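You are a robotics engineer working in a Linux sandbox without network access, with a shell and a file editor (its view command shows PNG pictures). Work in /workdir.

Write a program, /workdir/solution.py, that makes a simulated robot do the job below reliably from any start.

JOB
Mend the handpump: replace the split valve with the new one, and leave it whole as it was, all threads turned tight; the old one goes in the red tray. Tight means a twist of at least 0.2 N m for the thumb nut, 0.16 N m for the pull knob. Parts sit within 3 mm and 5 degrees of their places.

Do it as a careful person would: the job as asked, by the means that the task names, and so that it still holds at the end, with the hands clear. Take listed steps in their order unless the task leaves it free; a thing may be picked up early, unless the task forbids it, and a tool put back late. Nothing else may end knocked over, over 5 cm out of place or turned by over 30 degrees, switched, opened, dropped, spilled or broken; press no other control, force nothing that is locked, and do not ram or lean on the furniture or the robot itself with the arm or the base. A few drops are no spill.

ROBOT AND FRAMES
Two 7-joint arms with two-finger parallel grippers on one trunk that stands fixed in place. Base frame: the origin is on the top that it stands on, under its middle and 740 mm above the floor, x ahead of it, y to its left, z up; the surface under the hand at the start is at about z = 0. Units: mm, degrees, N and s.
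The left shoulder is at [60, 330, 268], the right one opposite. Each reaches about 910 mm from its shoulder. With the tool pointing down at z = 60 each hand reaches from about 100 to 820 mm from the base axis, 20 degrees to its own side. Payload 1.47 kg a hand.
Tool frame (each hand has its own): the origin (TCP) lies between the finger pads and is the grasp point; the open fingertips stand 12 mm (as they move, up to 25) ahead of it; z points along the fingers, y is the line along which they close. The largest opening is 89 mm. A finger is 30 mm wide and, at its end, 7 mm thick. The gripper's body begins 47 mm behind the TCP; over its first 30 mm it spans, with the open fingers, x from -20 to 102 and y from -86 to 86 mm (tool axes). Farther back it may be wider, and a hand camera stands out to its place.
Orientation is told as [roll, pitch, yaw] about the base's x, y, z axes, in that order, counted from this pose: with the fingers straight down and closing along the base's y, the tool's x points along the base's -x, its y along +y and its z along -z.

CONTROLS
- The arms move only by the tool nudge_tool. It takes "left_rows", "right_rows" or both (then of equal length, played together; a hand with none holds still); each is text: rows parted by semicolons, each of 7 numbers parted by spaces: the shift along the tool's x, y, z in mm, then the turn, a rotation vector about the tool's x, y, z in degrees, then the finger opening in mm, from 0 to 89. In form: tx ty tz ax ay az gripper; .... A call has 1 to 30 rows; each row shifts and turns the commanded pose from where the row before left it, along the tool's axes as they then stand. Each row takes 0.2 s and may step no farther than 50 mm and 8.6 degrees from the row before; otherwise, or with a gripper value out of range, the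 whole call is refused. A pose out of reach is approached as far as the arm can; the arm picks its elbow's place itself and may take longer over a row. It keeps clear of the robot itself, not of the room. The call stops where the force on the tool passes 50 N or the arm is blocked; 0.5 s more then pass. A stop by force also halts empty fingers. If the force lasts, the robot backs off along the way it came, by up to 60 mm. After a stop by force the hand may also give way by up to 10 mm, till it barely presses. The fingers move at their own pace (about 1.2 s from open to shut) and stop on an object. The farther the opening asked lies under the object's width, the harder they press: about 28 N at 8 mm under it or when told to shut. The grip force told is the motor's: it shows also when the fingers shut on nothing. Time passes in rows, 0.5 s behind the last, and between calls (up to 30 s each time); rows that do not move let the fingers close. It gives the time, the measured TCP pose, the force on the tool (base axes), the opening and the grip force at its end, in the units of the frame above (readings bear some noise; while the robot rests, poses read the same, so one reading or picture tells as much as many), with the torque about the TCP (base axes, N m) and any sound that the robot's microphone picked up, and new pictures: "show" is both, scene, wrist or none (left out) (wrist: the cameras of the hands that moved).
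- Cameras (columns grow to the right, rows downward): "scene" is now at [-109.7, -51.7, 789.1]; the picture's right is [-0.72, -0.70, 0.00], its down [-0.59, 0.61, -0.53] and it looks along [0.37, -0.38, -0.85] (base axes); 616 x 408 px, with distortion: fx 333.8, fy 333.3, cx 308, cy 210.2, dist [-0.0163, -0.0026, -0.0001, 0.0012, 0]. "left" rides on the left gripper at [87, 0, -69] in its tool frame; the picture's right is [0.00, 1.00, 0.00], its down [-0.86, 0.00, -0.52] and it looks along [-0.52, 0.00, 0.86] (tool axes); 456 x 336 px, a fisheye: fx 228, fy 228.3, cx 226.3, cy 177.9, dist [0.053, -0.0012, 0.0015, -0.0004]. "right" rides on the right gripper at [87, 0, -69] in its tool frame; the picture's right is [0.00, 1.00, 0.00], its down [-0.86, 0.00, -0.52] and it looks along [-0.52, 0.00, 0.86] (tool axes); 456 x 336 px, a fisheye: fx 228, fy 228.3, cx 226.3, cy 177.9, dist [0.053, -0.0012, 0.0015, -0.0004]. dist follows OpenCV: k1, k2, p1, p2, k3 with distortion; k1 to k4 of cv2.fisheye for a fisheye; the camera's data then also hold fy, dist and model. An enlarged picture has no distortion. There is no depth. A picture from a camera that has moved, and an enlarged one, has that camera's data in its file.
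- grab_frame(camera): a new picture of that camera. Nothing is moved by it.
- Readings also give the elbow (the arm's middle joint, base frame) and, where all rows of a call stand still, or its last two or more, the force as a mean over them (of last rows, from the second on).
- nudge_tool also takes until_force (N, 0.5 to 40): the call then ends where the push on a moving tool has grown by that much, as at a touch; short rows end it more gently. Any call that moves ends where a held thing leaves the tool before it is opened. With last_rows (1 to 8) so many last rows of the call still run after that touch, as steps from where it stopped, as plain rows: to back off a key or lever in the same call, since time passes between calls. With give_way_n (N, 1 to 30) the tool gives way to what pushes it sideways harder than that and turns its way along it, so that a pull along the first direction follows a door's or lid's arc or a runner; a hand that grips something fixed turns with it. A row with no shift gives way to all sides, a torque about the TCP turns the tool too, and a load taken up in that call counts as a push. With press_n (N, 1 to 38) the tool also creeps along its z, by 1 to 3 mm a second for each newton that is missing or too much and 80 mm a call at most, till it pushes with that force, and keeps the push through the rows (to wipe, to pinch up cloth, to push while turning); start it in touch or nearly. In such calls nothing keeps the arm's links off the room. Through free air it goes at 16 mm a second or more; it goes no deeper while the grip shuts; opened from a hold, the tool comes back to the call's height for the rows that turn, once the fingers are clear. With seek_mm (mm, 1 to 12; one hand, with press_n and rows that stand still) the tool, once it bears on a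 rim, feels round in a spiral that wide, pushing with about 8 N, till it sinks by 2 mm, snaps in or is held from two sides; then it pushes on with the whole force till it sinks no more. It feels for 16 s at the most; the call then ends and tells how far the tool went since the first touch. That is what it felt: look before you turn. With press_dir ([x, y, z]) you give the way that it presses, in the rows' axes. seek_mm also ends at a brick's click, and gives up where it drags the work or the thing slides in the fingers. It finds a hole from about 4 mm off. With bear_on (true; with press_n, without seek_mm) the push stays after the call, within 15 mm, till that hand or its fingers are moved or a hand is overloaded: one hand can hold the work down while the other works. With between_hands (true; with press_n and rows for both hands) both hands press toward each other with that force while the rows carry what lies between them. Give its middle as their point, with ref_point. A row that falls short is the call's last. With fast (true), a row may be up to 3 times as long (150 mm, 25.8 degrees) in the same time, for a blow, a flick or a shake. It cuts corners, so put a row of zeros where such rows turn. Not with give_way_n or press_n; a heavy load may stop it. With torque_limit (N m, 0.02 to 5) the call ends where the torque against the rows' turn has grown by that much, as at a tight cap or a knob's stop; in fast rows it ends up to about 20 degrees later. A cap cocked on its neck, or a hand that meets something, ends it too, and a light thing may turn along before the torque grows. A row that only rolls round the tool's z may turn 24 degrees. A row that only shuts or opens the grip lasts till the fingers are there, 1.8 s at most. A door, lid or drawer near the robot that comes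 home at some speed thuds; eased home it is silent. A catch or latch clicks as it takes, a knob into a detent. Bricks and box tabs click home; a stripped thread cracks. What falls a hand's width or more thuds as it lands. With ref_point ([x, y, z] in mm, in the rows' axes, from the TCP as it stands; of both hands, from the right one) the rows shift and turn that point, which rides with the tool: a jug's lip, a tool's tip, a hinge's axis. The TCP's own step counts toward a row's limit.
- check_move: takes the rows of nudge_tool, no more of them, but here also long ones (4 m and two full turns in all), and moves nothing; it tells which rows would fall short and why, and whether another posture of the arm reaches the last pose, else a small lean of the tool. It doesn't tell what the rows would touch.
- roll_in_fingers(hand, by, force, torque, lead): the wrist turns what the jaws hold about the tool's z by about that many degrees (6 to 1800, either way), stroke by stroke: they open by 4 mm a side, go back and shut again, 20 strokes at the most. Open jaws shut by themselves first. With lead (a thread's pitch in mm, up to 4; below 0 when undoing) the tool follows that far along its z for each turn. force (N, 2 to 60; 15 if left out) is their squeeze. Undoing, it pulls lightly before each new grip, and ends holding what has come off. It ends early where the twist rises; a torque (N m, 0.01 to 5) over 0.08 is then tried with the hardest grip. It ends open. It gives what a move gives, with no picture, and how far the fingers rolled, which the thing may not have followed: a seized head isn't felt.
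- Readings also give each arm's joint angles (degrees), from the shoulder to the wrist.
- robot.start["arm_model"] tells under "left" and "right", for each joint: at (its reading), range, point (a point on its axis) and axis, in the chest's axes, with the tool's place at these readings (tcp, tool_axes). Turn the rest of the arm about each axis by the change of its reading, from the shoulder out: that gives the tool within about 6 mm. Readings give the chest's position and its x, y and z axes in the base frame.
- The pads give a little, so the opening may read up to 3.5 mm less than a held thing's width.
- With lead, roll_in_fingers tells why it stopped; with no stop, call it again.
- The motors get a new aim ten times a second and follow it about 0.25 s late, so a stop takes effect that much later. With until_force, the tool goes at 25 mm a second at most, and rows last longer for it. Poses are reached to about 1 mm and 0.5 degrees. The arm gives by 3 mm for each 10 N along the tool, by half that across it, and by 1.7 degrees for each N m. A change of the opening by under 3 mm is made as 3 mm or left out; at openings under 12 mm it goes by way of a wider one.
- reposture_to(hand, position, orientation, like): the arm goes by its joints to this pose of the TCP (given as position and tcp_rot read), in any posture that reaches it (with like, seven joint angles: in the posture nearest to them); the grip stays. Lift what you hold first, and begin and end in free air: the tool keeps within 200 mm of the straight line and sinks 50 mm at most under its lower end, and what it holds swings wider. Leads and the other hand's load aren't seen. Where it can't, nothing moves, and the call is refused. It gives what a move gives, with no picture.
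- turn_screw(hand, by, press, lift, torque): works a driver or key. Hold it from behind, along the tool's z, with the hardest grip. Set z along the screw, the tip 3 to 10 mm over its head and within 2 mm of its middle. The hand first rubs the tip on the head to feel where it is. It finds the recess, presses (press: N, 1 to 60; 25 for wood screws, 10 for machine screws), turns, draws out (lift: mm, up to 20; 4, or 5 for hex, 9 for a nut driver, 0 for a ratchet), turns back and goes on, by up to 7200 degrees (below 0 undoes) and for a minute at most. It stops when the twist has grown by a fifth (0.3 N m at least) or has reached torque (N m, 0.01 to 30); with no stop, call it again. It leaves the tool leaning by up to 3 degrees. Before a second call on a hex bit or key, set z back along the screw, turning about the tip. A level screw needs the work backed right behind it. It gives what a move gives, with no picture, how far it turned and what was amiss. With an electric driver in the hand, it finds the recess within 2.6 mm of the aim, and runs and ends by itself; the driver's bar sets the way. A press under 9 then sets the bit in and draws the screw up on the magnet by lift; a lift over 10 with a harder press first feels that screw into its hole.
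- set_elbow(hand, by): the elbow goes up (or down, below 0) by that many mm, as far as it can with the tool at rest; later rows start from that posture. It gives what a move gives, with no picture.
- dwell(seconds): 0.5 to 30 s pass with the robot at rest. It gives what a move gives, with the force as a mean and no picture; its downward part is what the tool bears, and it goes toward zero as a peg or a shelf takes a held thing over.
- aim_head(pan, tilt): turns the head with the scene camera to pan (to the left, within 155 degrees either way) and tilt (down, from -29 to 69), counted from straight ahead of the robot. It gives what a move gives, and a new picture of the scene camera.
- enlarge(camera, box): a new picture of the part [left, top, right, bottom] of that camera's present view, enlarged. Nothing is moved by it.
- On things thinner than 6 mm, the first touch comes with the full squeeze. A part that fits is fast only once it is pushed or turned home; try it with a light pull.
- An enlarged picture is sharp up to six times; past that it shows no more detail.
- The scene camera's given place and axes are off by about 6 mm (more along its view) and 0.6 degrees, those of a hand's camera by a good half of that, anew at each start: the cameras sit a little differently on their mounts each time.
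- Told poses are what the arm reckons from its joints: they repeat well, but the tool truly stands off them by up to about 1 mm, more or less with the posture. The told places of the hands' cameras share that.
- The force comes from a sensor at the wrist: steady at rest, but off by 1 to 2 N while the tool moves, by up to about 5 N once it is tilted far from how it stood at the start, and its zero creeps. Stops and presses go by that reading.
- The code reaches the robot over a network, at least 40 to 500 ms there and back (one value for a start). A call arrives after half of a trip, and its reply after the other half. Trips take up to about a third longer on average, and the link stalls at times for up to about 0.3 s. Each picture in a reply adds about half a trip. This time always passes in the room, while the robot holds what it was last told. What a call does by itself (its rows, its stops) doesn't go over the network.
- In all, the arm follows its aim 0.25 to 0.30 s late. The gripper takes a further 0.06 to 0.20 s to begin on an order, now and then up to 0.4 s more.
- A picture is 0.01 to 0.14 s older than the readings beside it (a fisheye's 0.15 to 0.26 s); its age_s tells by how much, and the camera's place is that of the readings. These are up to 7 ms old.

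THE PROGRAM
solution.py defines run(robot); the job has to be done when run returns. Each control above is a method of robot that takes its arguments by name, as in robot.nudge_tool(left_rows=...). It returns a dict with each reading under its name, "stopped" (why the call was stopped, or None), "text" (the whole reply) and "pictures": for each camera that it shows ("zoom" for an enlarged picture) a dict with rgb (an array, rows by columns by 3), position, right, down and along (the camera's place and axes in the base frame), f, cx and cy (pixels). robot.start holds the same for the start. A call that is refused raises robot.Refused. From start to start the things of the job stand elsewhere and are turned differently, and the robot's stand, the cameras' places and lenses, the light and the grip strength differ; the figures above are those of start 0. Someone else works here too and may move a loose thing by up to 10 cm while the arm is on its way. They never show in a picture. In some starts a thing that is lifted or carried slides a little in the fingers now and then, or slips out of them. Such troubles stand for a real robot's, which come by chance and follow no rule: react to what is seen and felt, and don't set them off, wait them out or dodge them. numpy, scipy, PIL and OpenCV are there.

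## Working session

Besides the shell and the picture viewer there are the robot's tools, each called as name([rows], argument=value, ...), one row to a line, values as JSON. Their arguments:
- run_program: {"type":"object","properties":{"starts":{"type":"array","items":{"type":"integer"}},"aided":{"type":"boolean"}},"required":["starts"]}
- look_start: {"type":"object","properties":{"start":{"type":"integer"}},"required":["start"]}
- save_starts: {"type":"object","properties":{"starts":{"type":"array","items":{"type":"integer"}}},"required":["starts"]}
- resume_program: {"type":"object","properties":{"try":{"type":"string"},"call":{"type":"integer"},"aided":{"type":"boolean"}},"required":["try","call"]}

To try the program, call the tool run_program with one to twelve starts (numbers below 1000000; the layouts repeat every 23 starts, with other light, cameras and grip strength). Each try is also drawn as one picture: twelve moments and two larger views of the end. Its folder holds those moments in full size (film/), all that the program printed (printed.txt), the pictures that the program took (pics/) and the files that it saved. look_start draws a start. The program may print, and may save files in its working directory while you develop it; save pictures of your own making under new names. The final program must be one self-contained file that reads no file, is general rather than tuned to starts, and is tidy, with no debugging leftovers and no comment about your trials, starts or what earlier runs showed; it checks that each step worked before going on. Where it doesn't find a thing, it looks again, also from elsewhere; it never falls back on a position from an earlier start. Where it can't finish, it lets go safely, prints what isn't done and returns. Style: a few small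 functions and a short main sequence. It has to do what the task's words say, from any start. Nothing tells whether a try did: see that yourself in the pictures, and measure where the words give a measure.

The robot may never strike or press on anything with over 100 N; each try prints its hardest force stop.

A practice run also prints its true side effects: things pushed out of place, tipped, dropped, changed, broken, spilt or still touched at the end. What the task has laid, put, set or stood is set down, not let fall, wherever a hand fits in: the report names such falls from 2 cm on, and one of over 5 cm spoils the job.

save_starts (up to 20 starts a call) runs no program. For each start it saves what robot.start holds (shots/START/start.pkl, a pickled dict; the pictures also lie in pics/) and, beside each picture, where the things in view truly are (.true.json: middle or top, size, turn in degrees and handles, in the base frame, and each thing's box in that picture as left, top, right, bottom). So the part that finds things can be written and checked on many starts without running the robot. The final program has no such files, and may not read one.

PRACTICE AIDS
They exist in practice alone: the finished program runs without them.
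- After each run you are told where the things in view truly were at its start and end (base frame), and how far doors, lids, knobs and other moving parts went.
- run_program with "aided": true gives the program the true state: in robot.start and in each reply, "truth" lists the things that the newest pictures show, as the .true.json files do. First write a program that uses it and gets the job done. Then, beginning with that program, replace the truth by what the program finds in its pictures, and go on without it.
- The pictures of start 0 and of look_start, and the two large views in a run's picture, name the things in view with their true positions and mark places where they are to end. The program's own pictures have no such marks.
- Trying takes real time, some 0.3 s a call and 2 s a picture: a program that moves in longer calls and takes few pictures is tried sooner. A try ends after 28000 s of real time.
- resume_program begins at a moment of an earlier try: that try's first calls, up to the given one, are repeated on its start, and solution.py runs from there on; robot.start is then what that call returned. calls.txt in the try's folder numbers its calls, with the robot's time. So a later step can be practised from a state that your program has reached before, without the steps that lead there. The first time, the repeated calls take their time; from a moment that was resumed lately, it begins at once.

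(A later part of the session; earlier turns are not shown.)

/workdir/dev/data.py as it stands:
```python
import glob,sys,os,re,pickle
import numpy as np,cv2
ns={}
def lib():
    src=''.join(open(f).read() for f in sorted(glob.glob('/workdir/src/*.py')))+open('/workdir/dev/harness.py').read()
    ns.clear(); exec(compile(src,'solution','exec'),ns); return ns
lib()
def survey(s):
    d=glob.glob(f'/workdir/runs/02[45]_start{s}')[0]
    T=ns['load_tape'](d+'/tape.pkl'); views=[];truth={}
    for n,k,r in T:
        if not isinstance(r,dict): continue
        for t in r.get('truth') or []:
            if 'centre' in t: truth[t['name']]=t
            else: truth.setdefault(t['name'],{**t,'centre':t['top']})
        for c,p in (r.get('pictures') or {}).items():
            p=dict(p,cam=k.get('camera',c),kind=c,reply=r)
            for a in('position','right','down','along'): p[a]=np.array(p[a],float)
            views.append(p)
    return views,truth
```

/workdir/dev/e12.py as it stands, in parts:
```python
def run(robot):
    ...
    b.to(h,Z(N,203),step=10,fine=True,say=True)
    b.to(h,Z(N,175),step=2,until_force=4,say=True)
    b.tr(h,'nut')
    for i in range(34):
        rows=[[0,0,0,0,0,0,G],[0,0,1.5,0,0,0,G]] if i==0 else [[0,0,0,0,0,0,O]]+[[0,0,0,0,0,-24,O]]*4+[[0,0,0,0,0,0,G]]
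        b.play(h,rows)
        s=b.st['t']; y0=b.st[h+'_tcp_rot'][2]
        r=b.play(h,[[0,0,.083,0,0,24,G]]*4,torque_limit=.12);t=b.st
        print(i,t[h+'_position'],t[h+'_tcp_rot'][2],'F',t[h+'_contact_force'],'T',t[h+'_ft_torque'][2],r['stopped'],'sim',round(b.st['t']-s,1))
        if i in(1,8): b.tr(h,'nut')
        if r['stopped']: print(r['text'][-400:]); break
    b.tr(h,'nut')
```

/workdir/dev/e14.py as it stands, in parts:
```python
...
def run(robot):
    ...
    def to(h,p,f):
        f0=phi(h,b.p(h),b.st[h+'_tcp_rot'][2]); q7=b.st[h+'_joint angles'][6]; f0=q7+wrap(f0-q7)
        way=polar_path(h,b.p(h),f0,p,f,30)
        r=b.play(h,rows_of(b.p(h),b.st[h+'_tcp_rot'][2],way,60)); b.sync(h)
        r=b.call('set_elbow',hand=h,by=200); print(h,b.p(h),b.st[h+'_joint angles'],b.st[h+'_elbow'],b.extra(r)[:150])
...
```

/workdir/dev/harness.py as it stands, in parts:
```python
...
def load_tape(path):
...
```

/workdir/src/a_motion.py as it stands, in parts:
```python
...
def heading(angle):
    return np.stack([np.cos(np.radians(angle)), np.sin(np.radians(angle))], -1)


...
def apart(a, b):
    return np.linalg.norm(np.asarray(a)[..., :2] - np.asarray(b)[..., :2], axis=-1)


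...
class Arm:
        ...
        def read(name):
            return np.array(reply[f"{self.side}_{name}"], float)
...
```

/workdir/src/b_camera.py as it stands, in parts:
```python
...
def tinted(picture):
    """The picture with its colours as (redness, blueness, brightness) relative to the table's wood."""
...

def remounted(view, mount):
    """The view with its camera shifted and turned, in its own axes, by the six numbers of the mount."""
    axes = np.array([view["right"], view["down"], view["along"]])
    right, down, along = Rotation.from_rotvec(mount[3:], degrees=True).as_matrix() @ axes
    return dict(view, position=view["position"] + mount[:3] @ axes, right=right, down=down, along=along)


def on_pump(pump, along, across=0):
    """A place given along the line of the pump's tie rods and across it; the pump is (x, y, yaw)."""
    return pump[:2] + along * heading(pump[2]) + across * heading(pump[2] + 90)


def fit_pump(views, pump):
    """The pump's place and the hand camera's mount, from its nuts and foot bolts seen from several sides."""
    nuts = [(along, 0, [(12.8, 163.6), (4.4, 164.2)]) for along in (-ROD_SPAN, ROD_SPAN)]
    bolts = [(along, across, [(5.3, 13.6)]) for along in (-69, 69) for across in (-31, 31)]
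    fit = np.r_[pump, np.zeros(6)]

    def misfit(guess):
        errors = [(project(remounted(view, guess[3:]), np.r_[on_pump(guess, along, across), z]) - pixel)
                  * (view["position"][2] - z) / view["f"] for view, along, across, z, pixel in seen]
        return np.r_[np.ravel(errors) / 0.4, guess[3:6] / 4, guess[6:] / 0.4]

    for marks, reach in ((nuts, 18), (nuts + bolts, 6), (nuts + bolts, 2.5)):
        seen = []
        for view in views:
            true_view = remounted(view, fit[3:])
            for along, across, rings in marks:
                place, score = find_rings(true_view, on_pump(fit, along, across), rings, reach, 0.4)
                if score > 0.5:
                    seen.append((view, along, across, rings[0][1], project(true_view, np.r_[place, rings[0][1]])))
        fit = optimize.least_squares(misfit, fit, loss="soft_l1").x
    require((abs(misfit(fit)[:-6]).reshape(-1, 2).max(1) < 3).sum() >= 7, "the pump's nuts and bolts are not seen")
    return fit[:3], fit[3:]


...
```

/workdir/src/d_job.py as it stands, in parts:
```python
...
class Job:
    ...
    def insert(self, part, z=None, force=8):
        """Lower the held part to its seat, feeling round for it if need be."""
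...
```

```bash
cd /workdir/runs; grep -v stroke 026_start2/log.txt | cut -c1-200 | head -70; grep stroke 026_start2/log.txt | sed -n '1,3p;22,32p' | cut -c1-120
```

```text
   7.2 #3    > left hand out of reach, approached as far as the arm can: row 1
  16.4 #8    > left hand out of reach, approached as far as the arm can: row 1
  23.3 #12    > right hand out of reach, approached as far as the arm can: row 1
  35.1 #19    > right hand out of reach, approached as far as the arm can: row 1
  52.7 #27    > right hand out of reach, approached as far as the arm can: row 1
  60.0 #28  travel [181.8  31.1 270.  151.4] J [ 43. -21.  25. 129.   9.  70.  92.]
  64.8 #32  travel [181.8  31.1 270.  251.4] J [ 56. -19.  13. 129.   4.  70.  -4.]
  70.7 #37  travel [181.8  31.1 270.  351.4] J [  71.  -19.    0.  129.    0.   69. -100.]
  70.7 #57 pump right [179.5  30.7   0. ] 270.2 mount [-1.58 -0.88  2.    0.03 -0.24 -0.17] [[0], [0], [-90, 90], [-33, 33, -147]]
  89.1 #60  travel [231.7 -85.4 130.  154.9] J [ 31. -28.  25. 159.  16.  48.  68.]
  89.1 #62    rings 3 12 [229.8 -86.1] [-1.88 -0.66] 0.82
  89.1 #62 locate new valve [229.8 -86.1   0. ] err [-0.22  0.93] yaw 92 90.0 tilt 0
 101.7 #66  travel [179.7 -21.3 208.  270.2] J [ 60. -26.   8. 145.   4.  61. -25.]
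 253.7 #126   feel 191.3 3 False 194.0 F [ 0.2  0.4 -0.8]
 255.7 #127 took first thumb nut [180.1 -21.  209.8 -49.8] w 25.2 shift -0.57 F [ 0.3  0.6 -0.7]
 271.1 #131  travel [336. -68.  46. 210.] J [ 42.   4.   2. 147.  -0.  29.  14.]
 275.9 #133   feel 26.0 4 True 34.9 F [0.1 0.4 0.1]
 275.9 #133 let go first thumb nut [ 336.1  -67.6   34.9 -150. ] dz 3.9 w 25.2 F [0.1 0.4 0.1] phi -14
 287.6 #138  travel [179.4  82.7 208.  270.2] J [ 56.  -6.  17. 127.   2.  59. -18.]
 444.3 #200   feel 191.3 3 False 194.8 F [-0.1  0.2 -0.7]
 446.3 #201 took second thumb nut [179.7  82.9 210.1 -50.1] w 25.2 shift -0.18 F [-0.1  0.3 -0.9]
 461.7 #205  travel [420. -56.  46. 210.] J [ 28.  15.   9. 132.  -4.  33.  11.]
 466.5 #207   feel 26.0 4 True 34.9 F [-0.6  0.   0.3]
 466.5 #207 let go second thumb nut [ 420.   -55.9   34.9 -150. ] dz 3.9 w 25.2 F [-0.6  0.   0.3] phi -7
 477.1 #212    > right hand out of reach, approached as far as the arm can: row 1
 479.3 #213  travel [179.5  30.7 238.  180.2] J [ 63. -18.   8. 133.   3.  64.  69.]
 489.3 #220   bears -0.03
 498.5 #223   bears 8.6
 498.5 #223 took head [ 179.8   30.5  349.9 -179.8] w 39.2 shift -0.01 F [-0.2  0.1 -8.6]
 509.8 #226  travel [ 384.  -200.   180.  -179.8] J [ 47. -22. -24. 145. -11.  56.  30.]
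 516.5 #229   feel 160.0 4 True 166.1 F [-0.3  0.1 -7.7]
 516.5 #229 let go head [ 383.8 -199.4  166.1 -179.7] dz 1.1 w 39.2 F [-0.3  0.1 -7.7] phi -22
 529.1 #234  travel [179.5  30.7 134.  237.2] J [ 71.  -9.   0. 144.   0.  46.  14.]
 539.7 #241 took barrel [ 180.3   30.7  119.7 -122.7] w 52.0 shift -0.34 F [-0.2  0.2 -3. ]
 554.6 #245  travel [504. -44.  91. 210.] J [ 51.  22. -19. 113.  10.  46.  -4.]
 559.9 #247   feel 71.0 4 True 76.2 F [-0.1  0.2 -2.7]
 559.9 #247 let go barrel [ 504.1  -43.1   76.2 -150.1] dz 0.2 w 52.0 F [-0.1  0.2 -2.7] phi -3
 579.0 #253   feel 89.0 6 True 104.1 F [-0.4  0.3 -3. ]
 579.0 #253 !! travel something is in the hand's way
 579.0 #253 !! take something is in the hand's way
 587.6 #258  travel [179.5  30.7 154.  251.7] J [ 69. -11.   2. 142.   1.  49.  -0.]
 587.6 #260    rings 3 12 [179.   30.6] [-0.46 -0.17] 0.21
 592.3 #263  travel [179.5  30.7 340.  251.7] J [ 70. -19.   1. 118.   0.  81.  -0.]
 592.3 #265    rings 3 150 [177.9  25.9] [-1.6 -4.8] 0.85
 603.7 #268  travel [177.9  25.9 130.  251.7] J [ 68. -10.   4. 145.   1.  45.  -0.]
 603.7 #270    rings 3 12 [173.4  22.5] [-4.6 -3.4] 0.19
 611.1 #273  travel [179.5  30.7 340.  351.7] J [ 84. -19. -11. 118.  -4.  81. -97.]
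 611.1 #275    rings 3 150 [146.2  99.7] [-33.3  69. ] 0.34
 624.8 #279   feel 130.0 6 True 186.9 F [-0.4  0.  -0.1]
 624.8 #279 !! travel something is in the hand's way
 624.8 #279 !! locate something is in the hand's way
 624.8 #279 !! take something is in the hand's way
 632.0 #285   feel 130.0 6 True 184.0 F [-0.7 -1.   1.7]
 632.0 #285 !! travel something is in the hand's way
 632.0 #285 !! locate something is in the hand's way
 632.0 #285 !! take something is in the hand's way
 640.0 #290  travel [146.2  99.7 130.  258.7] J [ 71.   2.   8. 132.   0.  46.  -0.]
 640.0 #292    rings 3 12 [146.6  99.5] [ 0.41 -0.24] 0.18
 644.6 #295  travel [146.2  99.7 340.  258.7] J [ 69.  -8.   9. 107.   1.  81.  -1.]
 644.6 #297    rings 3 150 [190.2 -17.5] [  44.1 -117.2] 0.4
 657.1 #300  travel [190.2 -17.5 130.  247.4] J [ 65. -17.   3. 152.   1.  45.  -1.]
 657.1 #302    rings 3 12 [196.6 -26.1] [ 6.3 -8.7] 0.1
 664.7 #305  travel [146.2  99.7 340.  358.7] J [  82.   -8.   -3.  107.   -1.   81. -100.]
 664.7 #307    rings 3 150 [186.9  26.5] [ 40.8 -73.2] 0.53
 679.1 #310  travel [186.9  26.5 130.  250.4] J [ 69.  -9.   2. 144.   0.  45.  -0.]
 679.1 #312    rings 3 12 [180.1  16.1] [ -6.8 -10.3] 0.17
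 686.4 #315  travel [146.2  99.7 340.  158.7] J [ 60.  -8.  17. 107.   2.  81.  98.]
 686.4 #317    rings 3 150 [150.6 -35.6] [   4.4 -135.3] 0.4
 700.3 #320  travel [150.6 -35.6 130.  252.9] J [ 75. -24.  -3. 158.  -1.  46.   1.]
 700.3 #322    rings 3 12 [151.5 -36.2] [ 0.89 -0.64] 0.22
 111.2 #71   stroke 1 147.3 yaw 40 F [ 0.5  0.5 -3.4] T -0.02 w 23.5 
 116.8 #73   stroke 1 147.6 yaw 40 F [ 0.2  0.7 -3.1] T -0.01 w 24.8 
 122.0 #75   stroke 1 147.8 yaw 40 F [ 0.8  1.6 -5.4] T -0.01 w 25.2 
 221.0 #113   stroke 1 153.1 yaw 40 F [ 0.6  1.9 -5.9] T 0.01 w 24.8 
 225.9 #115   stroke 1 153.4 yaw 40 F [ 0.9  1.6 -5.7] T 0.01 w 25.2 
 230.9 #117   stroke 1 153.7 yaw 40 F [ 0.4  1.9 -5.7] T 0.0 w 25.2 
 236.1 #119   stroke 1 154.0 yaw 40 F [ 1.2  1.7 -6. ] T -0.01 w 23.5 
 241.2 #121   stroke 1 154.2 yaw 40 F [ 0.9  1.8 -3.7] T 0.01 w 24.8 
 246.6 #123   stroke 1 154.5 yaw 40 F [ 0.4  1.6 -5.9] T -0.01 w 25.2 
 251.7 #125   stroke 1 154.5 yaw 40 F [ 0.1  0.5 -0.5] T -0.01 w 25.2 
 299.4 #145   stroke 1 147.3 yaw 40 F [ 1.1  1.1 -3. ] T 0.0 w 23.5 
 304.6 #147   stroke 1 147.6 yaw 40 F [ 1.3  1.7 -5.6] T 0.02 w 24.8 
 310.1 #149   stroke 1 147.8 yaw 40 F [ 0.6  1.5 -5.7] T 0.0 w 25.2 
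 315.5 #151   stroke 1 148.1 yaw 40 F [ 0.2  2.  -5.9] T 0.0 w 25.2 
```

```bash
cd /workdir/runs; grep -v "stroke\|row 1$" 026_start0/log.txt | cut -c1-230 | head -60; echo; grep -v "stroke\|row 1$" 026_start13/log.txt | cut -c1-200 | grep -v travel | head -50; cat > ../dev/tp.py <<'E'
import sys,glob; sys.path.insert(0,'/workdir/dev')
from data import *
d=glob.glob('/workdir/runs/'+sys.argv[1])[0]; a,b=int(sys.argv[2]),int(sys.argv[3]); side=sys.argv[4] if len(sys.argv)>4 else 'right'
for i,(n,k,r) in enumerate(ns['load_tape'](d+'/tape.pkl')):
    if a<=i<=b:
        if isinstance(r,dict) and side+'_position' in r:
            rows=k.get(side+'_rows','')
            print(i,n[:5],len(rows.split(';')),{x:y for x,y in k.items() if 'rows' not in x},r['t'],r[side+'_position'],r[side+'_tcp_rot'],'F',r[side+'_contact_force'],'T',r[side+'_ft_torque'][2],'w',r[side+'_width'],(r['stopped'] or '')[:70])
        else: print(i,n,str(r.get('text') if isinstance(r,dict) else r)[:200].replace('\n',' '))
E
python3 ../dev/tp.py 026_start2 66 80; python3 ../dev/tp.py 026_start2 120 127
```

```text
  60.4 #27  travel [ 179.2 -205.2  270.   126.3] J [ -5. -77.  26. 153.  26. 102.  60.]
  65.5 #31  travel [ 179.2 -205.2  270.   226.3] J [ 30. -67.   9. 155.   8.  92. -12.]
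  71.8 #36  travel [ 179.2 -205.2  270.   326.3] J [ 65. -67. -10. 155. -10.  92. -86.]
  71.8 #56 pump right [ 176.2 -205.1    0. ] 314.6 mount [ 1.9  2.7  2.5 -0.1  0.1  0.1] [[180], [0], [-90], [-33, -147, 33, 147]]
  92.3 #59  travel [ 253.5 -475.4  130.   143.1] J [-15. -44. -25. 168. -21.  56.  16.]
  92.3 #61    rings 3 12 [ 250.5 -476.4] [-3.1 -1. ] 0.81
  92.3 #61 locate new valve [ 250.5 -476.4    0. ] err [-0.54 -0.45] yaw -101 -101.0 tilt 0
 104.2 #65  travel [ 212.7 -242.2  208.   494.6] J [  4. -72.  19. 165.  18.  85.  54.]
 246.0 #120   feel 190.2 3 True 188.7 F [-0.3  0.1 -0.1]
 269.6 #129   feel 191.3 3 False 191.4 F [ 0.1  0.5 -0.5]
 272.5 #130 took first thumb nut [ 212.  -242.1  205.7  174.7] w 23.6 shift -0.27 F [ 0.   0.3 -0.6]
 274.3 #132    > stopped in row 4 (right hand): the held thing left the tool; the commanded pose is now the measured one
 274.3 #132 !! travel the arm was stopped: stopped in row 4 (right hand): the held thing left the tool; the commanded pose is now the measured one
 279.7 #136  travel [ 212.6 -242.3  273.   209.9] J [ 29. -65.   0. 154.   0.  90.  -1.]
 279.7 #138    rings 2 12 [ 210.1 -243.8] [-2.5 -1.5] 0.68
 279.7 #138 locate first thumb nut [ 210.1 -243.8  147. ] err [-3.9 -1.8] yaw -45 -38.0 tilt 0
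 289.4 #141  travel [ 210.1 -243.8  208.   494.6] J [  5. -72.  19. 165.  17.  86.  55.]
 414.2 #188   feel 189.6 3 False 192.1 F [ 0.1  0.4 -0.5]
 416.2 #189 took first thumb nut [ 212.7 -242.2  207.3  174.5] w 24.4 shift 2.2 F [ 0.1  0.4 -0.4]
 434.3 #194  travel [ -60. -140.   46.  300.] J [108. -29.  22. 177.  20.  31. -11.]
 439.2 #196   feel 26.0 4 True 32.3 F [0.2 0.2 0.2]
 439.2 #196 let go first thumb nut [ -60.5 -140.4   32.3  -60. ] dz 1.3 w 23.6 F [0.2 0.2 0.2] phi -2
 451.2 #201  travel [ 139.7 -168.1  208.   314.6] J [ 92. -70. -20. 165. -19.  85. -48.]
 587.0 #254   feel 189.9 3 True 187.8 F [-0.1 -0.2  0.4]
 616.4 #265   feel 191.3 3 False 191.3 F [ 0.1  0.4 -0.4]
 618.5 #266 took second thumb nut [ 140.2 -167.3  206.8   -5.9] w 25.2 shift 0.13 F [-0.2  0.1 -0.6]
 634.0 #270  travel [-144. -128.   46.    0.] J [130. -12.   6. 166.   3.  26. -46.]
 639.1 #272   feel 26.0 4 True 31.5 F [0.1 0.  0.3]
 639.1 #272 let go second thumb nut [-143.5 -128.1   31.5   -0.2] dz 0.5 w 25.2 F [0.1 0.  0.3] phi 45
 647.7 #276    > right hand out of reach, approached as far as the arm can: row 7 (row 7: the arm would meet the robot's body; short by 18.0 mm and 6.0 degrees)
 647.7 #276 !! travel the arm was stopped: out of reach
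 647.7 #276 !! take the arm was stopped: out of reach
 649.4 #290 !! locate the arm cannot reach the place
 649.4 #290 !! take the arm cannot reach the place
 655.8 #304 !! locate the arm cannot reach the place
 655.8 #304 !! take the arm cannot reach the place
 661.8 #318 !! locate the arm cannot reach the place
 661.8 #318 !! take the arm cannot reach the place
 669.0 #320    > right hand out of reach, approached as far as the arm can: row 2 (row 2: the arm would meet the robot's body; short by 17.0 mm and 0.0 degrees)
 669.0 #320 !! travel the arm was stopped: out of reach
 671.4 #322    > right hand out of reach, approached as far as the arm can: row 1 (row 1: the arm would meet the robot's body; short by 9.0 mm and 0.0 degrees)
 671.4 #322 !! travel the arm was stopped: out of reach
 673.8 #324    > right hand out of reach, approached as far as the arm can: row 1 (row 1: the arm would meet the robot's body; short by 9.0 mm and 0.0 degrees)
 673.8 #324 !! travel the arm was stopped: out of reach
 676.1 #326    > right hand out of reach, approached as far as the arm can: row 1 (row 1: the arm would meet the robot's body; short by 9.0 mm and 0.0 degrees)
 676.1 #326 !! travel the arm was stopped: out of reach

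  72.4 #57 pump left [121.1 -29.2   0. ] 90.0 mount [-0.8 -0.2 -3.2 -0.1 -0.2 -0.1] [[0], [0], [90, -90], [33, -33]]
  89.1 #62    rings 3 12 [270.2 119.9] [ 1.2 -3.1] 0.79
  89.1 #62 locate new valve [270.2 119.9   0. ] err [1.16 0.85] yaw 119 121.0 tilt 0
 256.2 #126   feel 191.2 3 True 190.9 F [-0.4 -0.2 -0.9]
 265.1 #130   feel 191.3 3 True 188.1 F [-1.7  0.4 -0.2]
 273.0 #134   feel 191.3 3 True 187.0 F [-4.3 -0.2 -0.6]
 287.6 #141   feel 191.3 3 True 188.1 F [ 0.3 -0.6 -1. ]
 296.0 #145   feel 191.3 3 True 188.3 F [ 0.1 -0.7 -0.9]
 304.8 #149   feel 191.3 3 True 188.0 F [-4.1 -1.2 -0.8]
 313.3 #153   feel 191.3 3 True 188.0 F [-3.8 -1.4 -0.4]
 333.1 #162   feel 191.3 3 True 188.1 F [-0.1 -0.2 -0.6]
 342.4 #166   feel 191.3 3 True 187.2 F [-2.8  0.7 -0.3]
 354.7 #172   feel 191.3 3 True 188.4 F [ 0.  -0.3 -0.4]
 363.4 #176   feel 191.3 3 True 189.0 F [-3.4  0.  -0.8]
 371.6 #180   feel 191.3 3 True 186.5 F [-4.3 -0.9 -0.5]
 382.8 #185   feel 191.3 3 True 188.1 F [ 0.  -0.1 -0.5]
 390.8 #189   feel 191.3 3 True 187.0 F [-0.8 -0.6 -0.5]
 399.2 #193   feel 191.3 3 True 187.6 F [-3.5 -0.7 -0.6]
 411.7 #199   feel 191.3 3 True 188.2 F [-0.4  0.1 -0.6]
 420.3 #203   feel 191.3 3 True 187.6 F [-3.   1.3  0.3]
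 434.2 #210   feel 191.3 3 True 189.0 F [ 0.   0.1 -0.6]
 442.3 #214   feel 191.3 3 True 186.8 F [-4.3 -1.6 -0.4]
 461.3 #223   feel 191.3 3 True 188.1 F [ 0.3 -0.6 -0.5]
 470.3 #227   feel 191.3 3 True 189.4 F [-0.3  0.1 -0.4]
 470.3 #227 !! take the first thumb nut does not come off
 476.3 #233    rings 2 12 [121.7  22.9] [0.63 0.09] 0.75
 476.3 #233 locate first thumb nut [121.7  22.9 154.5] err [1.71 0.87] yaw 90 152.0 tilt 0
 497.5 #244   feel 191.3 3 False 191.2 F [-1.8 -2.4 -2.2]
 499.6 #245 took first thumb nut [121.5  22.5 206.7 130.2] w 23.6 shift -0.74 F [ 0.7 -0.6 -1. ]
 519.2 #251   feel 26.0 4 True 31.6 F [0.4 0.  0. ]
 519.2 #251 let go first thumb nut [300.7  28.2  31.6 120. ] dz 0.6 w 23.6 F [0.4 0.  0. ] phi -9
 686.3 #316   feel 191.3 3 True 191.8 F [-0.8 -0.6 -1.8]
 694.6 #320   feel 191.3 3 True 188.3 F [-2.3  2.8  0.1]
 705.9 #325   feel 191.3 3 True 188.5 F [-0.4 -0.7 -0.7]
 720.3 #331   feel 191.3 3 True 186.2 F [-0.2 -0.6 -0.8]
 728.2 #335   feel 191.3 3 True 186.5 F [-3.  -0.4 -0.4]
 752.6 #345   feel 191.3 3 True 189.8 F [-0.5  0.1 -0.4]
 761.1 #349   feel 191.3 3 True 188.2 F [-0.2 -0.6 -0.6]
 768.5 #352   feel 191.3 3 False 189.4 F [-4.3 -0.7 -3.2]
 770.5 #353 took second thumb nut [122.5 -81.2 206.6 129.5] w 23.6 shift -1.19 F [ 0.5 -0.8 -1.1]
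 792.8 #363   feel 26.0 4 True 31.3 F [ 0.2 -0.5 -0.1]
 792.8 #363 let go second thumb nut [264.9 255.4  31.3 149.9] dz 0.3 w 23.6 F [ 0.2 -0.5 -0.1] phi -10
 816.6 #376   bears -0.13
 825.9 #379   bears 9.2
 825.9 #379 took head [ 121.2  -28.6  350.7 -179.9] w 39.2 shift -0.02 F [ 0.1 -1.  -9.2]
 847.1 #387   feel 160.0 4 True 166.2 F [ 0.2 -1.  -8.4]
 847.1 #387 let go head [ 263.5 -164.   166.2 -179.9] dz 1.2 w 39.2 F [ 0.2 -1.  -8.4] phi 68
 871.5 #399 took barrel [120.7 -29.4 118.9 122.7] w 52.0 shift 0.31 F [ 0.3 -0.5 -3.1]
 901.0 #438   feel 71.0 4 True 76.4 F [ 0.3 -0.7 -2.9]
 901.0 #438 let go barrel [ -36.6  135.9   76.4 -179.8] dz 0.4 w 52.0 F [ 0.3 -0.7 -2.9] phi 117
66 nudge 8 {'until_force': 6} 101.7 [179.1, -22.0, 208.3] [-0.2, 0.1, -89.5] F [0.2, 0.0, -0.1] T 0.01 w 32.8 
67 nudge 1 {} 102.7 [179.1, -22.0, 208.5] [-0.2, 0.1, -89.5] F [0.0, 0.0, -0.2] T 0.0 w 32.8 
68 nudge 1 {} 103.7 [179.8, -21.2, 207.4] [-0.2, 0.1, -90.0] F [0.0, 0.1, -0.1] T 0.01 w 32.8 
69 nudge 10 {'until_force': 6} 106.5 [179.8, -21.0, 177.4] [0.2, -0.2, -90.0] F [0.1, 0.0, -0.1] T 0.01 w 32.8 
70 nudge 8 {} 109.6 [180.3, -21.0, 177.5] [0.1, -0.2, -129.8] F [1.3, -0.2, 0.0] T -0.01 w 25.2 
71 nudge 4 {} 111.2 [179.7, -21.8, 178.1] [0.2, -0.3, -49.6] F [0.5, 0.5, -3.4] T -0.02 w 23.5 
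72 nudge 8 {} 115.2 [180.1, -21.3, 178.3] [0.2, -0.1, -129.8] F [2.1, -1.7, 0.1] T -0.02 w 24.8 
73 nudge 4 {} 116.8 [179.4, -21.4, 178.6] [0.2, -0.2, -49.9] F [0.2, 0.7, -3.1] T -0.01 w 24.8 
74 nudge 8 {} 120.4 [179.8, -21.7, 178.3] [0.1, 0.1, -129.9] F [0.5, -0.2, 0.0] T -0.02 w 25.2 
75 nudge 4 {} 122.0 [179.7, -21.7, 178.6] [0.1, -0.2, -49.7] F [0.8, 1.6, -5.4] T -0.01 w 25.2 
76 nudge 8 {} 125.7 [180.1, -21.2, 179.3] [0.0, -0.2, -130.0] F [0.3, 0.0, 0.0] T -0.01 w 25.2 
77 nudge 4 {} 127.3 [179.6, -21.3, 179.5] [0.1, -0.2, -49.8] F [0.4, 1.9, -5.6] T -0.02 w 25.2 
78 nudge 8 {} 130.9 [180.0, -21.3, 179.3] [0.1, -0.2, -130.0] F [0.1, 0.5, 0.2] T 0.0 w 23.5 
79 nudge 4 {} 132.5 [179.5, -21.4, 179.3] [0.1, -0.2, -49.8] F [0.6, 1.7, -5.7] T 0.01 w 23.5 
80 nudge 8 {} 136.1 [179.7, -21.8, 179.5] [0.0, -0.2, -130.0] F [-0.2, 0.2, 0.0] T -0.03 w 24.8 
120 nudge 8 {} 239.6 [180.0, -21.6, 187.6] [0.1, -0.1, -129.8] F [2.6, -0.5, -0.1] T 0.0 w 24.8 
121 nudge 4 {} 241.2 [179.9, -21.7, 187.9] [0.2, -0.2, -49.8] F [0.9, 1.8, -3.7] T 0.01 w 24.8 
122 nudge 8 {} 245.0 [180.1, -21.2, 188.3] [0.0, -0.2, -129.8] F [1.2, -0.4, -0.2] T -0.01 w 25.2 
123 nudge 4 {} 246.6 [179.6, -21.2, 188.6] [0.0, -0.2, -49.7] F [0.4, 1.6, -5.9] T -0.01 w 25.2 
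124 nudge 8 {} 250.2 [179.7, -21.5, 188.9] [0.4, -0.2, -130.1] F [0.4, 0.1, 0.3] T -0.03 w 25.2 
125 nudge 4 {} 251.7 [179.7, -21.6, 190.0] [-0.1, -0.2, -49.6] F [0.1, 0.5, -0.5] T -0.01 w 25.2 
126 nudge 6 {'until_force': 3} 253.7 [179.9, -21.8, 194.0] [0.1, -0.2, -49.8] F [0.2, 0.4, -0.8] T 0.01 w 25.2 
127 nudge 6 {} 255.7 [180.1, -21.0, 209.8] [0.1, -0.1, -49.8] F [0.3, 0.6, -0.7] T 0.0 w 25.2 
```

```bash
cd /workdir; cat > dev/moved.py <<'E'
import sys,glob; sys.path.insert(0,'/workdir/dev')
from data import *
for d in sorted(glob.glob('/workdir/runs/'+sys.argv[1])):
    last={}
    for i,(n,k,r) in enumerate(ns['load_tape'](d+'/tape.pkl')):
        if not isinstance(r,dict): continue
        ts=[t for t in r.get('truth') or [] if 'centre' in t]
        for t in ts:
            if t['name'] not in ('leaflet','red tray','new valve'): continue
            c=np.r_[t['centre'],t['yaw']]
            if t['name'] in last and np.abs(c-last[t['name']][0]).max()>2.5: print(d[-11:],t['name'],last[t['name']],'->',c,i,r['t'])
            last[t['name']]=(c,i,r['t'])
E
python3 dev/moved.py '02[456]_*'; python3 dev/tp.py 026_start0 127 133;python3 dev/tp.py 026_start13 120 131 left; cat runs/026_start0/calls.txt | sed -n '274,278p' | cut -c1-200
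```

```text
127 nudge 8 {} 265.7 [213.6, -242.3, 186.1] [-0.2, 0.3, 94.6] F [2.6, 0.6, 0.1] T -0.03 w 24.8 
128 nudge 4 {} 267.5 [212.8, -242.2, 187.2] [-0.1, 0.2, 174.7] F [-0.1, 0.5, -0.1] T -0.01 w 23.6 
129 nudge 6 {'until_force': 3} 269.6 [212.4, -242.4, 191.4] [-0.1, 0.2, 174.7] F [0.1, 0.5, -0.5] T -0.01 w 23.6 
130 nudge 6 {} 272.5 [212.0, -242.1, 205.7] [-0.1, 0.2, 174.7] F [0.0, 0.3, -0.6] T 0.0 w 23.6 
131 check_move every row is in reach
132 nudge 4 {} 274.3 [212.6, -242.3, 266.3] [0.0, -0.2, 174.7] F [0.0, 0.1, 0.1] T -0.01 w 14.8 stopped in row 4 (right hand): the held thing left the tool; the comma
133 nudge 2 {} 276.1 [212.6, -242.3, 266.1] [0.0, -0.3, 174.7] F [0.2, 0.2, 0.1] T -0.01 w 24.8 
120 nudge 4 {} 242.7 [119.4, 23.1, 188.1] [0.0, -0.1, 129.8] F [-5.9, -1.7, -3.8] T -0.03 w 24.8 
121 nudge 8 {} 246.1 [120.7, 23.1, 187.9] [0.0, -0.1, 49.9] F [-1.0, 1.2, 0.0] T -0.03 w 25.2 
122 nudge 4 {} 247.7 [119.1, 23.1, 188.3] [0.1, -0.1, 130.0] F [-6.5, -1.2, -4.0] T -0.04 w 25.2 
123 nudge 8 {} 251.6 [121.1, 23.4, 188.1] [-0.1, 0.2, 49.7] F [-1.3, 1.1, 0.2] T -0.03 w 25.2 
124 nudge 4 {} 253.2 [119.6, 23.1, 190.3] [0.3, -0.1, 130.2] F [-5.2, 1.8, -0.6] T -0.01 w 25.2 
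125 nudge 6 {'until_force': 3} 254.8 [119.9, 23.2, 190.9] [0.2, 0.0, 130.2] F [-2.5, 1.8, -0.1] T -0.01 w 25.2 stopped in row 4 (left hand): the force on the tool changed by as much
126 nudge 4 {'until_force': 3} 256.2 [119.8, 23.0, 190.9] [-0.2, -0.1, 130.2] F [-0.4, -0.2, -0.9] T 0.0 w 25.2 stopped in row 2 (left hand): the force on the tool changed by as much
127 nudge 8 {} 260.3 [121.4, 23.2, 184.9] [-0.1, 0.1, 49.6] F [-0.1, -0.2, -0.5] T -0.01 w 23.6 
128 nudge 4 {} 261.9 [119.5, 23.5, 186.8] [0.2, 0.3, 130.0] F [-4.8, -0.8, -1.2] T -0.01 w 23.6 
129 nudge 6 {'until_force': 3} 263.7 [119.6, 23.5, 188.2] [0.1, 0.1, 130.2] F [-2.7, 0.5, -0.7] T -0.01 w 23.6 stopped in row 5 (left hand): the force on the tool changed by as much
130 nudge 6 {'until_force': 3} 265.1 [119.6, 23.5, 188.1] [0.2, 0.2, 130.1] F [-1.7, 0.4, -0.2] T -0.02 w 23.6 stopped in row 3 (left hand): the force on the tool changed by as much
131 nudge 8 {} 268.5 [121.4, 23.3, 184.6] [0.2, -0.2, 49.8] F [-1.9, 0.6, -0.3] T -0.01 w 24.8 
274 642.6 s nudge_tool
275 645.5 s nudge_tool
276 647.7 s nudge_tool
277 649.4 s nudge_tool
278 649.8 s check_moveTraceback (most recent call last):
  File "/workdir/dev/moved.py", line 12, in <module>
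    last[t['name']]=(c,i,r['t'])
                         ~^^^^^
KeyError: 't'
```

View /workdir/runs/026_start0/film.png

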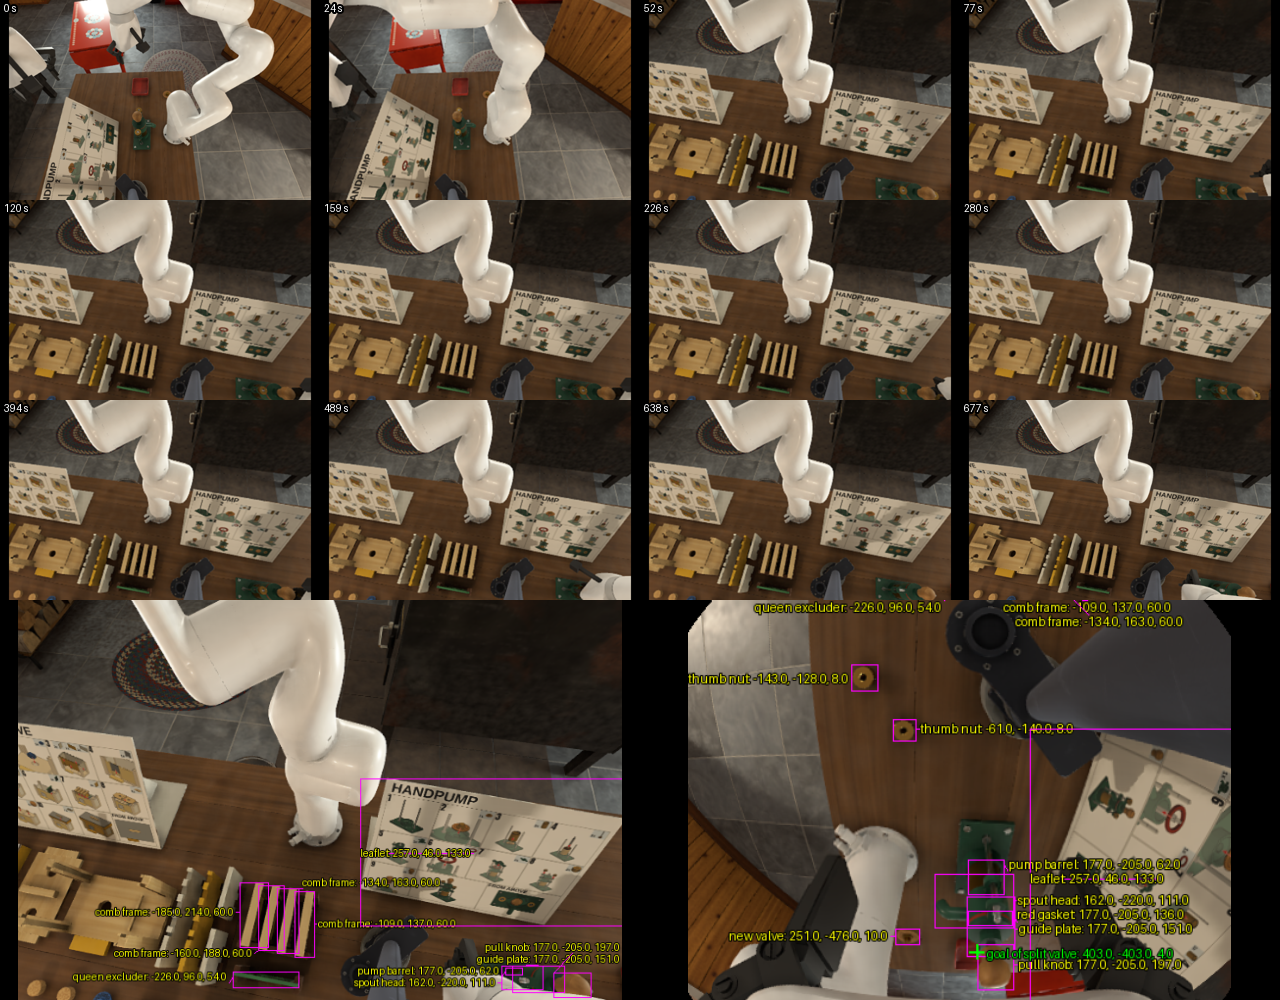

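```bash
cd /workdir; sed -i "s/r\['t'\]/r.get('t')/g" dev/moved.py; python3 dev/moved.py '02[456]_*'; python3 dev/tp.py 026_start0 186 194 | cut -c1-150;  python3 dev/tp.py 026_start0 270 276 | cut -c1-150
```

```text
/024_start0 leaflet (array([224.,  45., 133., -41.]), 3, None) -> [248.  44. 133. -45.] 8 18.5
/024_start5 leaflet (array([230.,  43., 133., -36.]), 3, None) -> [254.  38. 133. -40.] 8 17.4
/024_start7 leaflet (array([219.,  40., 133., -43.]), 0, 0.0) -> [239.  39. 133. -46.] 8 16.9
/024_start9 leaflet (array([222.,  43., 133., -48.]), 3, None) -> [240.  46. 133. -51.] 8 19.6
/026_start0 leaflet (array([224.,  45., 133., -41.]), 4, None) -> [257.  46. 133. -47.] 11 23.5
186 nudge 8 {} 410.4 [213.3, -241.7, 186.7] [0.2, -0.2, 94.4] F [2.1, 0.8, 0.8] T -0.01 w 24.8 
187 nudge 4 {} 412.1 [213.2, -242.1, 187.7] [-0.1, 0.1, 174.6] F [1.3, 0.6, 0.0] T -0.01 w 24.8 
188 nudge 6 {'until_force': 3} 414.2 [212.4, -242.1, 192.1] [-0.1, 0.1, 174.5] F [0.1, 0.4, -0.5] T 0.0 w 24.4 
189 nudge 6 {} 416.2 [212.7, -242.2, 207.3] [-0.2, 0.1, 174.5] F [0.1, 0.4, -0.4] T 0.0 w 24.4 
190 check_move every row is in reach
191 nudge 5 {} 418.4 [212.9, -242.4, 267.2] [-0.2, 0.1, 174.4] F [-0.2, 0.2, -0.5] T 0.0 w 24.4 
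192 nudge 18 {} 422.9 [-59.8, -140.5, 268.2] [0.1, 0.1, -59.8] F [0.1, 0.5, -0.3] T 0.0 w 24.4 
193 set_e 1 {'hand': 'right', 'by': 200} 424.4 [-59.8, -140.5, 267.5] [0.0, 0.1, -59.9] F [0.0, 0.1, -0.5] T 0.0 w 24.4 
194 nudge 25 {'until_force': 6} 434.3 [-60.0, -141.1, 45.8] [0.0, 0.0, -60.0] F [-0.1, 0.0, -0.1] T 0.0 w 23.6 
270 nudge 25 {'until_force': 6} 634.0 [-143.4, -128.4, 46.2] [0.0, -0.1, -0.2] F [0.2, 0.4, -0.2] T 0.0 w 25.2 
271 nudge 16 {'until_force': 4} 637.5 [-143.5, -128.2, 31.5] [0.0, -0.1, -0.2] F [-0.1, 0.0, 0.2] T 0.0 w 25.2 stopped in row 14 (right hand): the for
272 nudge 6 {'until_force': 4} 639.1 [-143.5, -128.1, 31.5] [0.1, -0.1, -0.2] F [0.1, 0.0, 0.3] T 0.0 w 25.2 stopped in row 3 (right hand): the force 
273 nudge 2 {} 640.7 [-143.5, -128.1, 31.5] [0.1, -0.1, 0.3] F [0.0, 0.0, 0.1] T 0.0 w 33.2 
274 nudge 2 {} 642.6 [-143.5, -128.1, 31.4] [0.1, -0.1, 0.3] F [-0.1, 0.0, 0.1] T 0.0 w 60.4 
275 nudge 10 {} 645.5 [-142.6, -128.3, 268.1] [0.1, -0.1, 0.3] F [-0.3, 0.2, -0.2] T 0.0 w 60.4 
276 nudge 19 {} 647.7 [-16.7, -91.3, 267.9] [-0.3, -0.1, -42.1] F [0.0, 0.4, 0.4] T 0.0 w 60.4 
```

```bash
cd /workdir; python3 - <<'E'
def sub(f,*pairs):
    s=open(f).read()
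    for a,b in zip(pairs[::2],pairs[1::2]):
        assert s.count(a)==1,(f,a,s.count(a)); s=s.replace(a,b)
    open(f,'w').write(s)
import inspect
open('dev/ed.py','w').write('''def sub(f,*pairs):
    f='/workdir/'+f; s=open(f).read()
    for a,b in zip(pairs[::2],pairs[1::2]):
        assert s.count(a)==1,(f,a,s.count(a)); s=s.replace(a,b)
    open(f,'w').write(s)
def between(f,a,b,new):
    """replace from a up to (not including) b"""
    f='/workdir/'+f; s=open(f).read(); assert s.count(a)==1,(a,s.count(a)); i=s.index(a); j=s.index(b,i+1) if b else len(s)
    open(f,'w').write(s[:i]+new+s[j:])
''')
import sys; sys.path.insert(0,'dev')
from ed import *
between('src/b_camera.py','def remounted','def on_pump','''def remounted(view, mount):
    """The view, corrected by the camera's shift and turn in its own axes and by the hand's lean about its TCP."""
    axes, over_tcp = np.array([view["right"], view["down"], view["along"]]), np.array([0, 0, 69.0])
    turn, lean = (Rotation.from_rotvec(angles, degrees=True) for angles in (mount[3:6], [*mount[6:], 0]))
    right, down, along = lean.apply(turn.as_matrix() @ axes)
    position = view["position"] + mount[:3] @ axes + lean.apply(over_tcp) - over_tcp
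    return dict(view, position=position, right=right, down=down, along=along)


''')
sub('src/b_camera.py','np.r_[pump, np.zeros(6)]','np.r_[pump, np.zeros(8)]','misfit(fit)[:-6]','misfit(fit)[:-8]')
E
cat > dev/c11.py <<'E'
from data import *
globals().update(ns)
for s,side in((0,'right'),(2,'right'),(13,'left')):
    T=load_tape(f'/workdir/runs/026_start{s}/tape.pkl')
    Z=[tinted(r['pictures']['zoom']) for n,k,r in T if n=='enlarge'][:3]
    tr=[t for t in T[0][2]['truth'] if t['name']=='pull knob'][0]
    pump,mount=fit_pump(Z,np.r_[tr['centre'][:2],tr['yaw']])
    print(s,tr['centre'],tr['yaw'],np.round(pump,2),np.round(mount,2))
    for al in(52,-52):
        p=on_pump(pump,al); A=[];b=[]
        for n,k,r in T:
            if n=='nudge_tool' and isinstance(r,dict) and 23<r[side+'_width']<26 and apart(r[side+'_position'],p)<4 and r[side+'_position'][2]<184 and len(k[side+'_rows'].split(';')) in(4,8):
                y=heading(r[side+'_tcp_rot'][2]+90); A.append(y); b.append(y@r[side+'_position'][:2])
        x,res,*_=np.linalg.lstsq(np.array(A),np.array(b),rcond=None)
        print('  ',np.round(p,2),'felt',np.round(x,2),'d',np.round(x-p,2),len(b),np.sqrt(res/len(b)).round(2))
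E
cd dev; python3 c11.py; sed -i "s/if t\['name'\] not in ('leaflet','red tray','new valve'): continue/if [u['name'] for u in ts].count(t['name'])>1 or 'nut' in t['name'] or 'comb' in t['name']: continue/" moved.py; python3 moved.py '02[45]_*' | cut -c1-150 | head -20
```

```text
0 [177.0, -205.0, 197.0] -45.0 [ 176.21 -205.65  -45.44] [ 1.99  2.9   2.6  -0.12  0.11  0.1  -0.13 -0.  ]
   [ 212.7 -242.7] felt [ 213.41 -241.87] d [0.71 0.83] 56 [0.18]
   [ 139.73 -168.59] felt [ 140.05 -168.33] d [0.32 0.26] 32 [0.1]
2 [180.0, 30.0, 197.0] -90.0 [179.9   30.04 -89.84] [-1.09 -0.87  1.78  0.04 -0.17 -0.13 -0.17 -0.11]
   [180.05 -21.96] felt [179.78 -21.65] d [-0.28  0.31] 33 [0.11]
   [179.75  82.04] felt [179.59  82.43] d [-0.16  0.39] 30 [0.1]
13 [120.0, -30.0, 197.0] 90.0 [120.83 -29.15  90.03] [-0.75 -0.19 -3.22 -0.14 -0.18 -0.12  0.02  0.08]
   [120.8   22.85] felt [120.17  22.19] d [-0.63 -0.66] 30 [0.12]
   [120.85 -81.15] felt [120.08 -81.87] d [-0.77 -0.72] 33 [0.12]
/024_start0 leaflet (array([224.,  45., 133., -41.]), 3, None) -> [248.  44. 133. -45.] 8 18.5
/024_start2 end wall (array([256., 651.,  53., -90.]), 5, None) -> [128. 651.  53. -90.] 24 45.7
/024_start5 leaflet (array([230.,  43., 133., -36.]), 3, None) -> [254.  38. 133. -40.] 8 17.4
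/024_start7 leaflet (array([219.,  40., 133., -43.]), 0, 0.0) -> [239.  39. 133. -46.] 8 16.9
/024_start9 leaflet (array([222.,  43., 133., -48.]), 3, None) -> [240.  46. 133. -51.] 8 19.6
025_start12 end wall (array([256., 651.,  53., -90.]), 5, None) -> [128. 651.  53. -90.] 26 44.5
025_start21 end wall (array([256., 651.,  53., -90.]), 5, None) -> [128. 651.  53. -90.] 26 44.3
```

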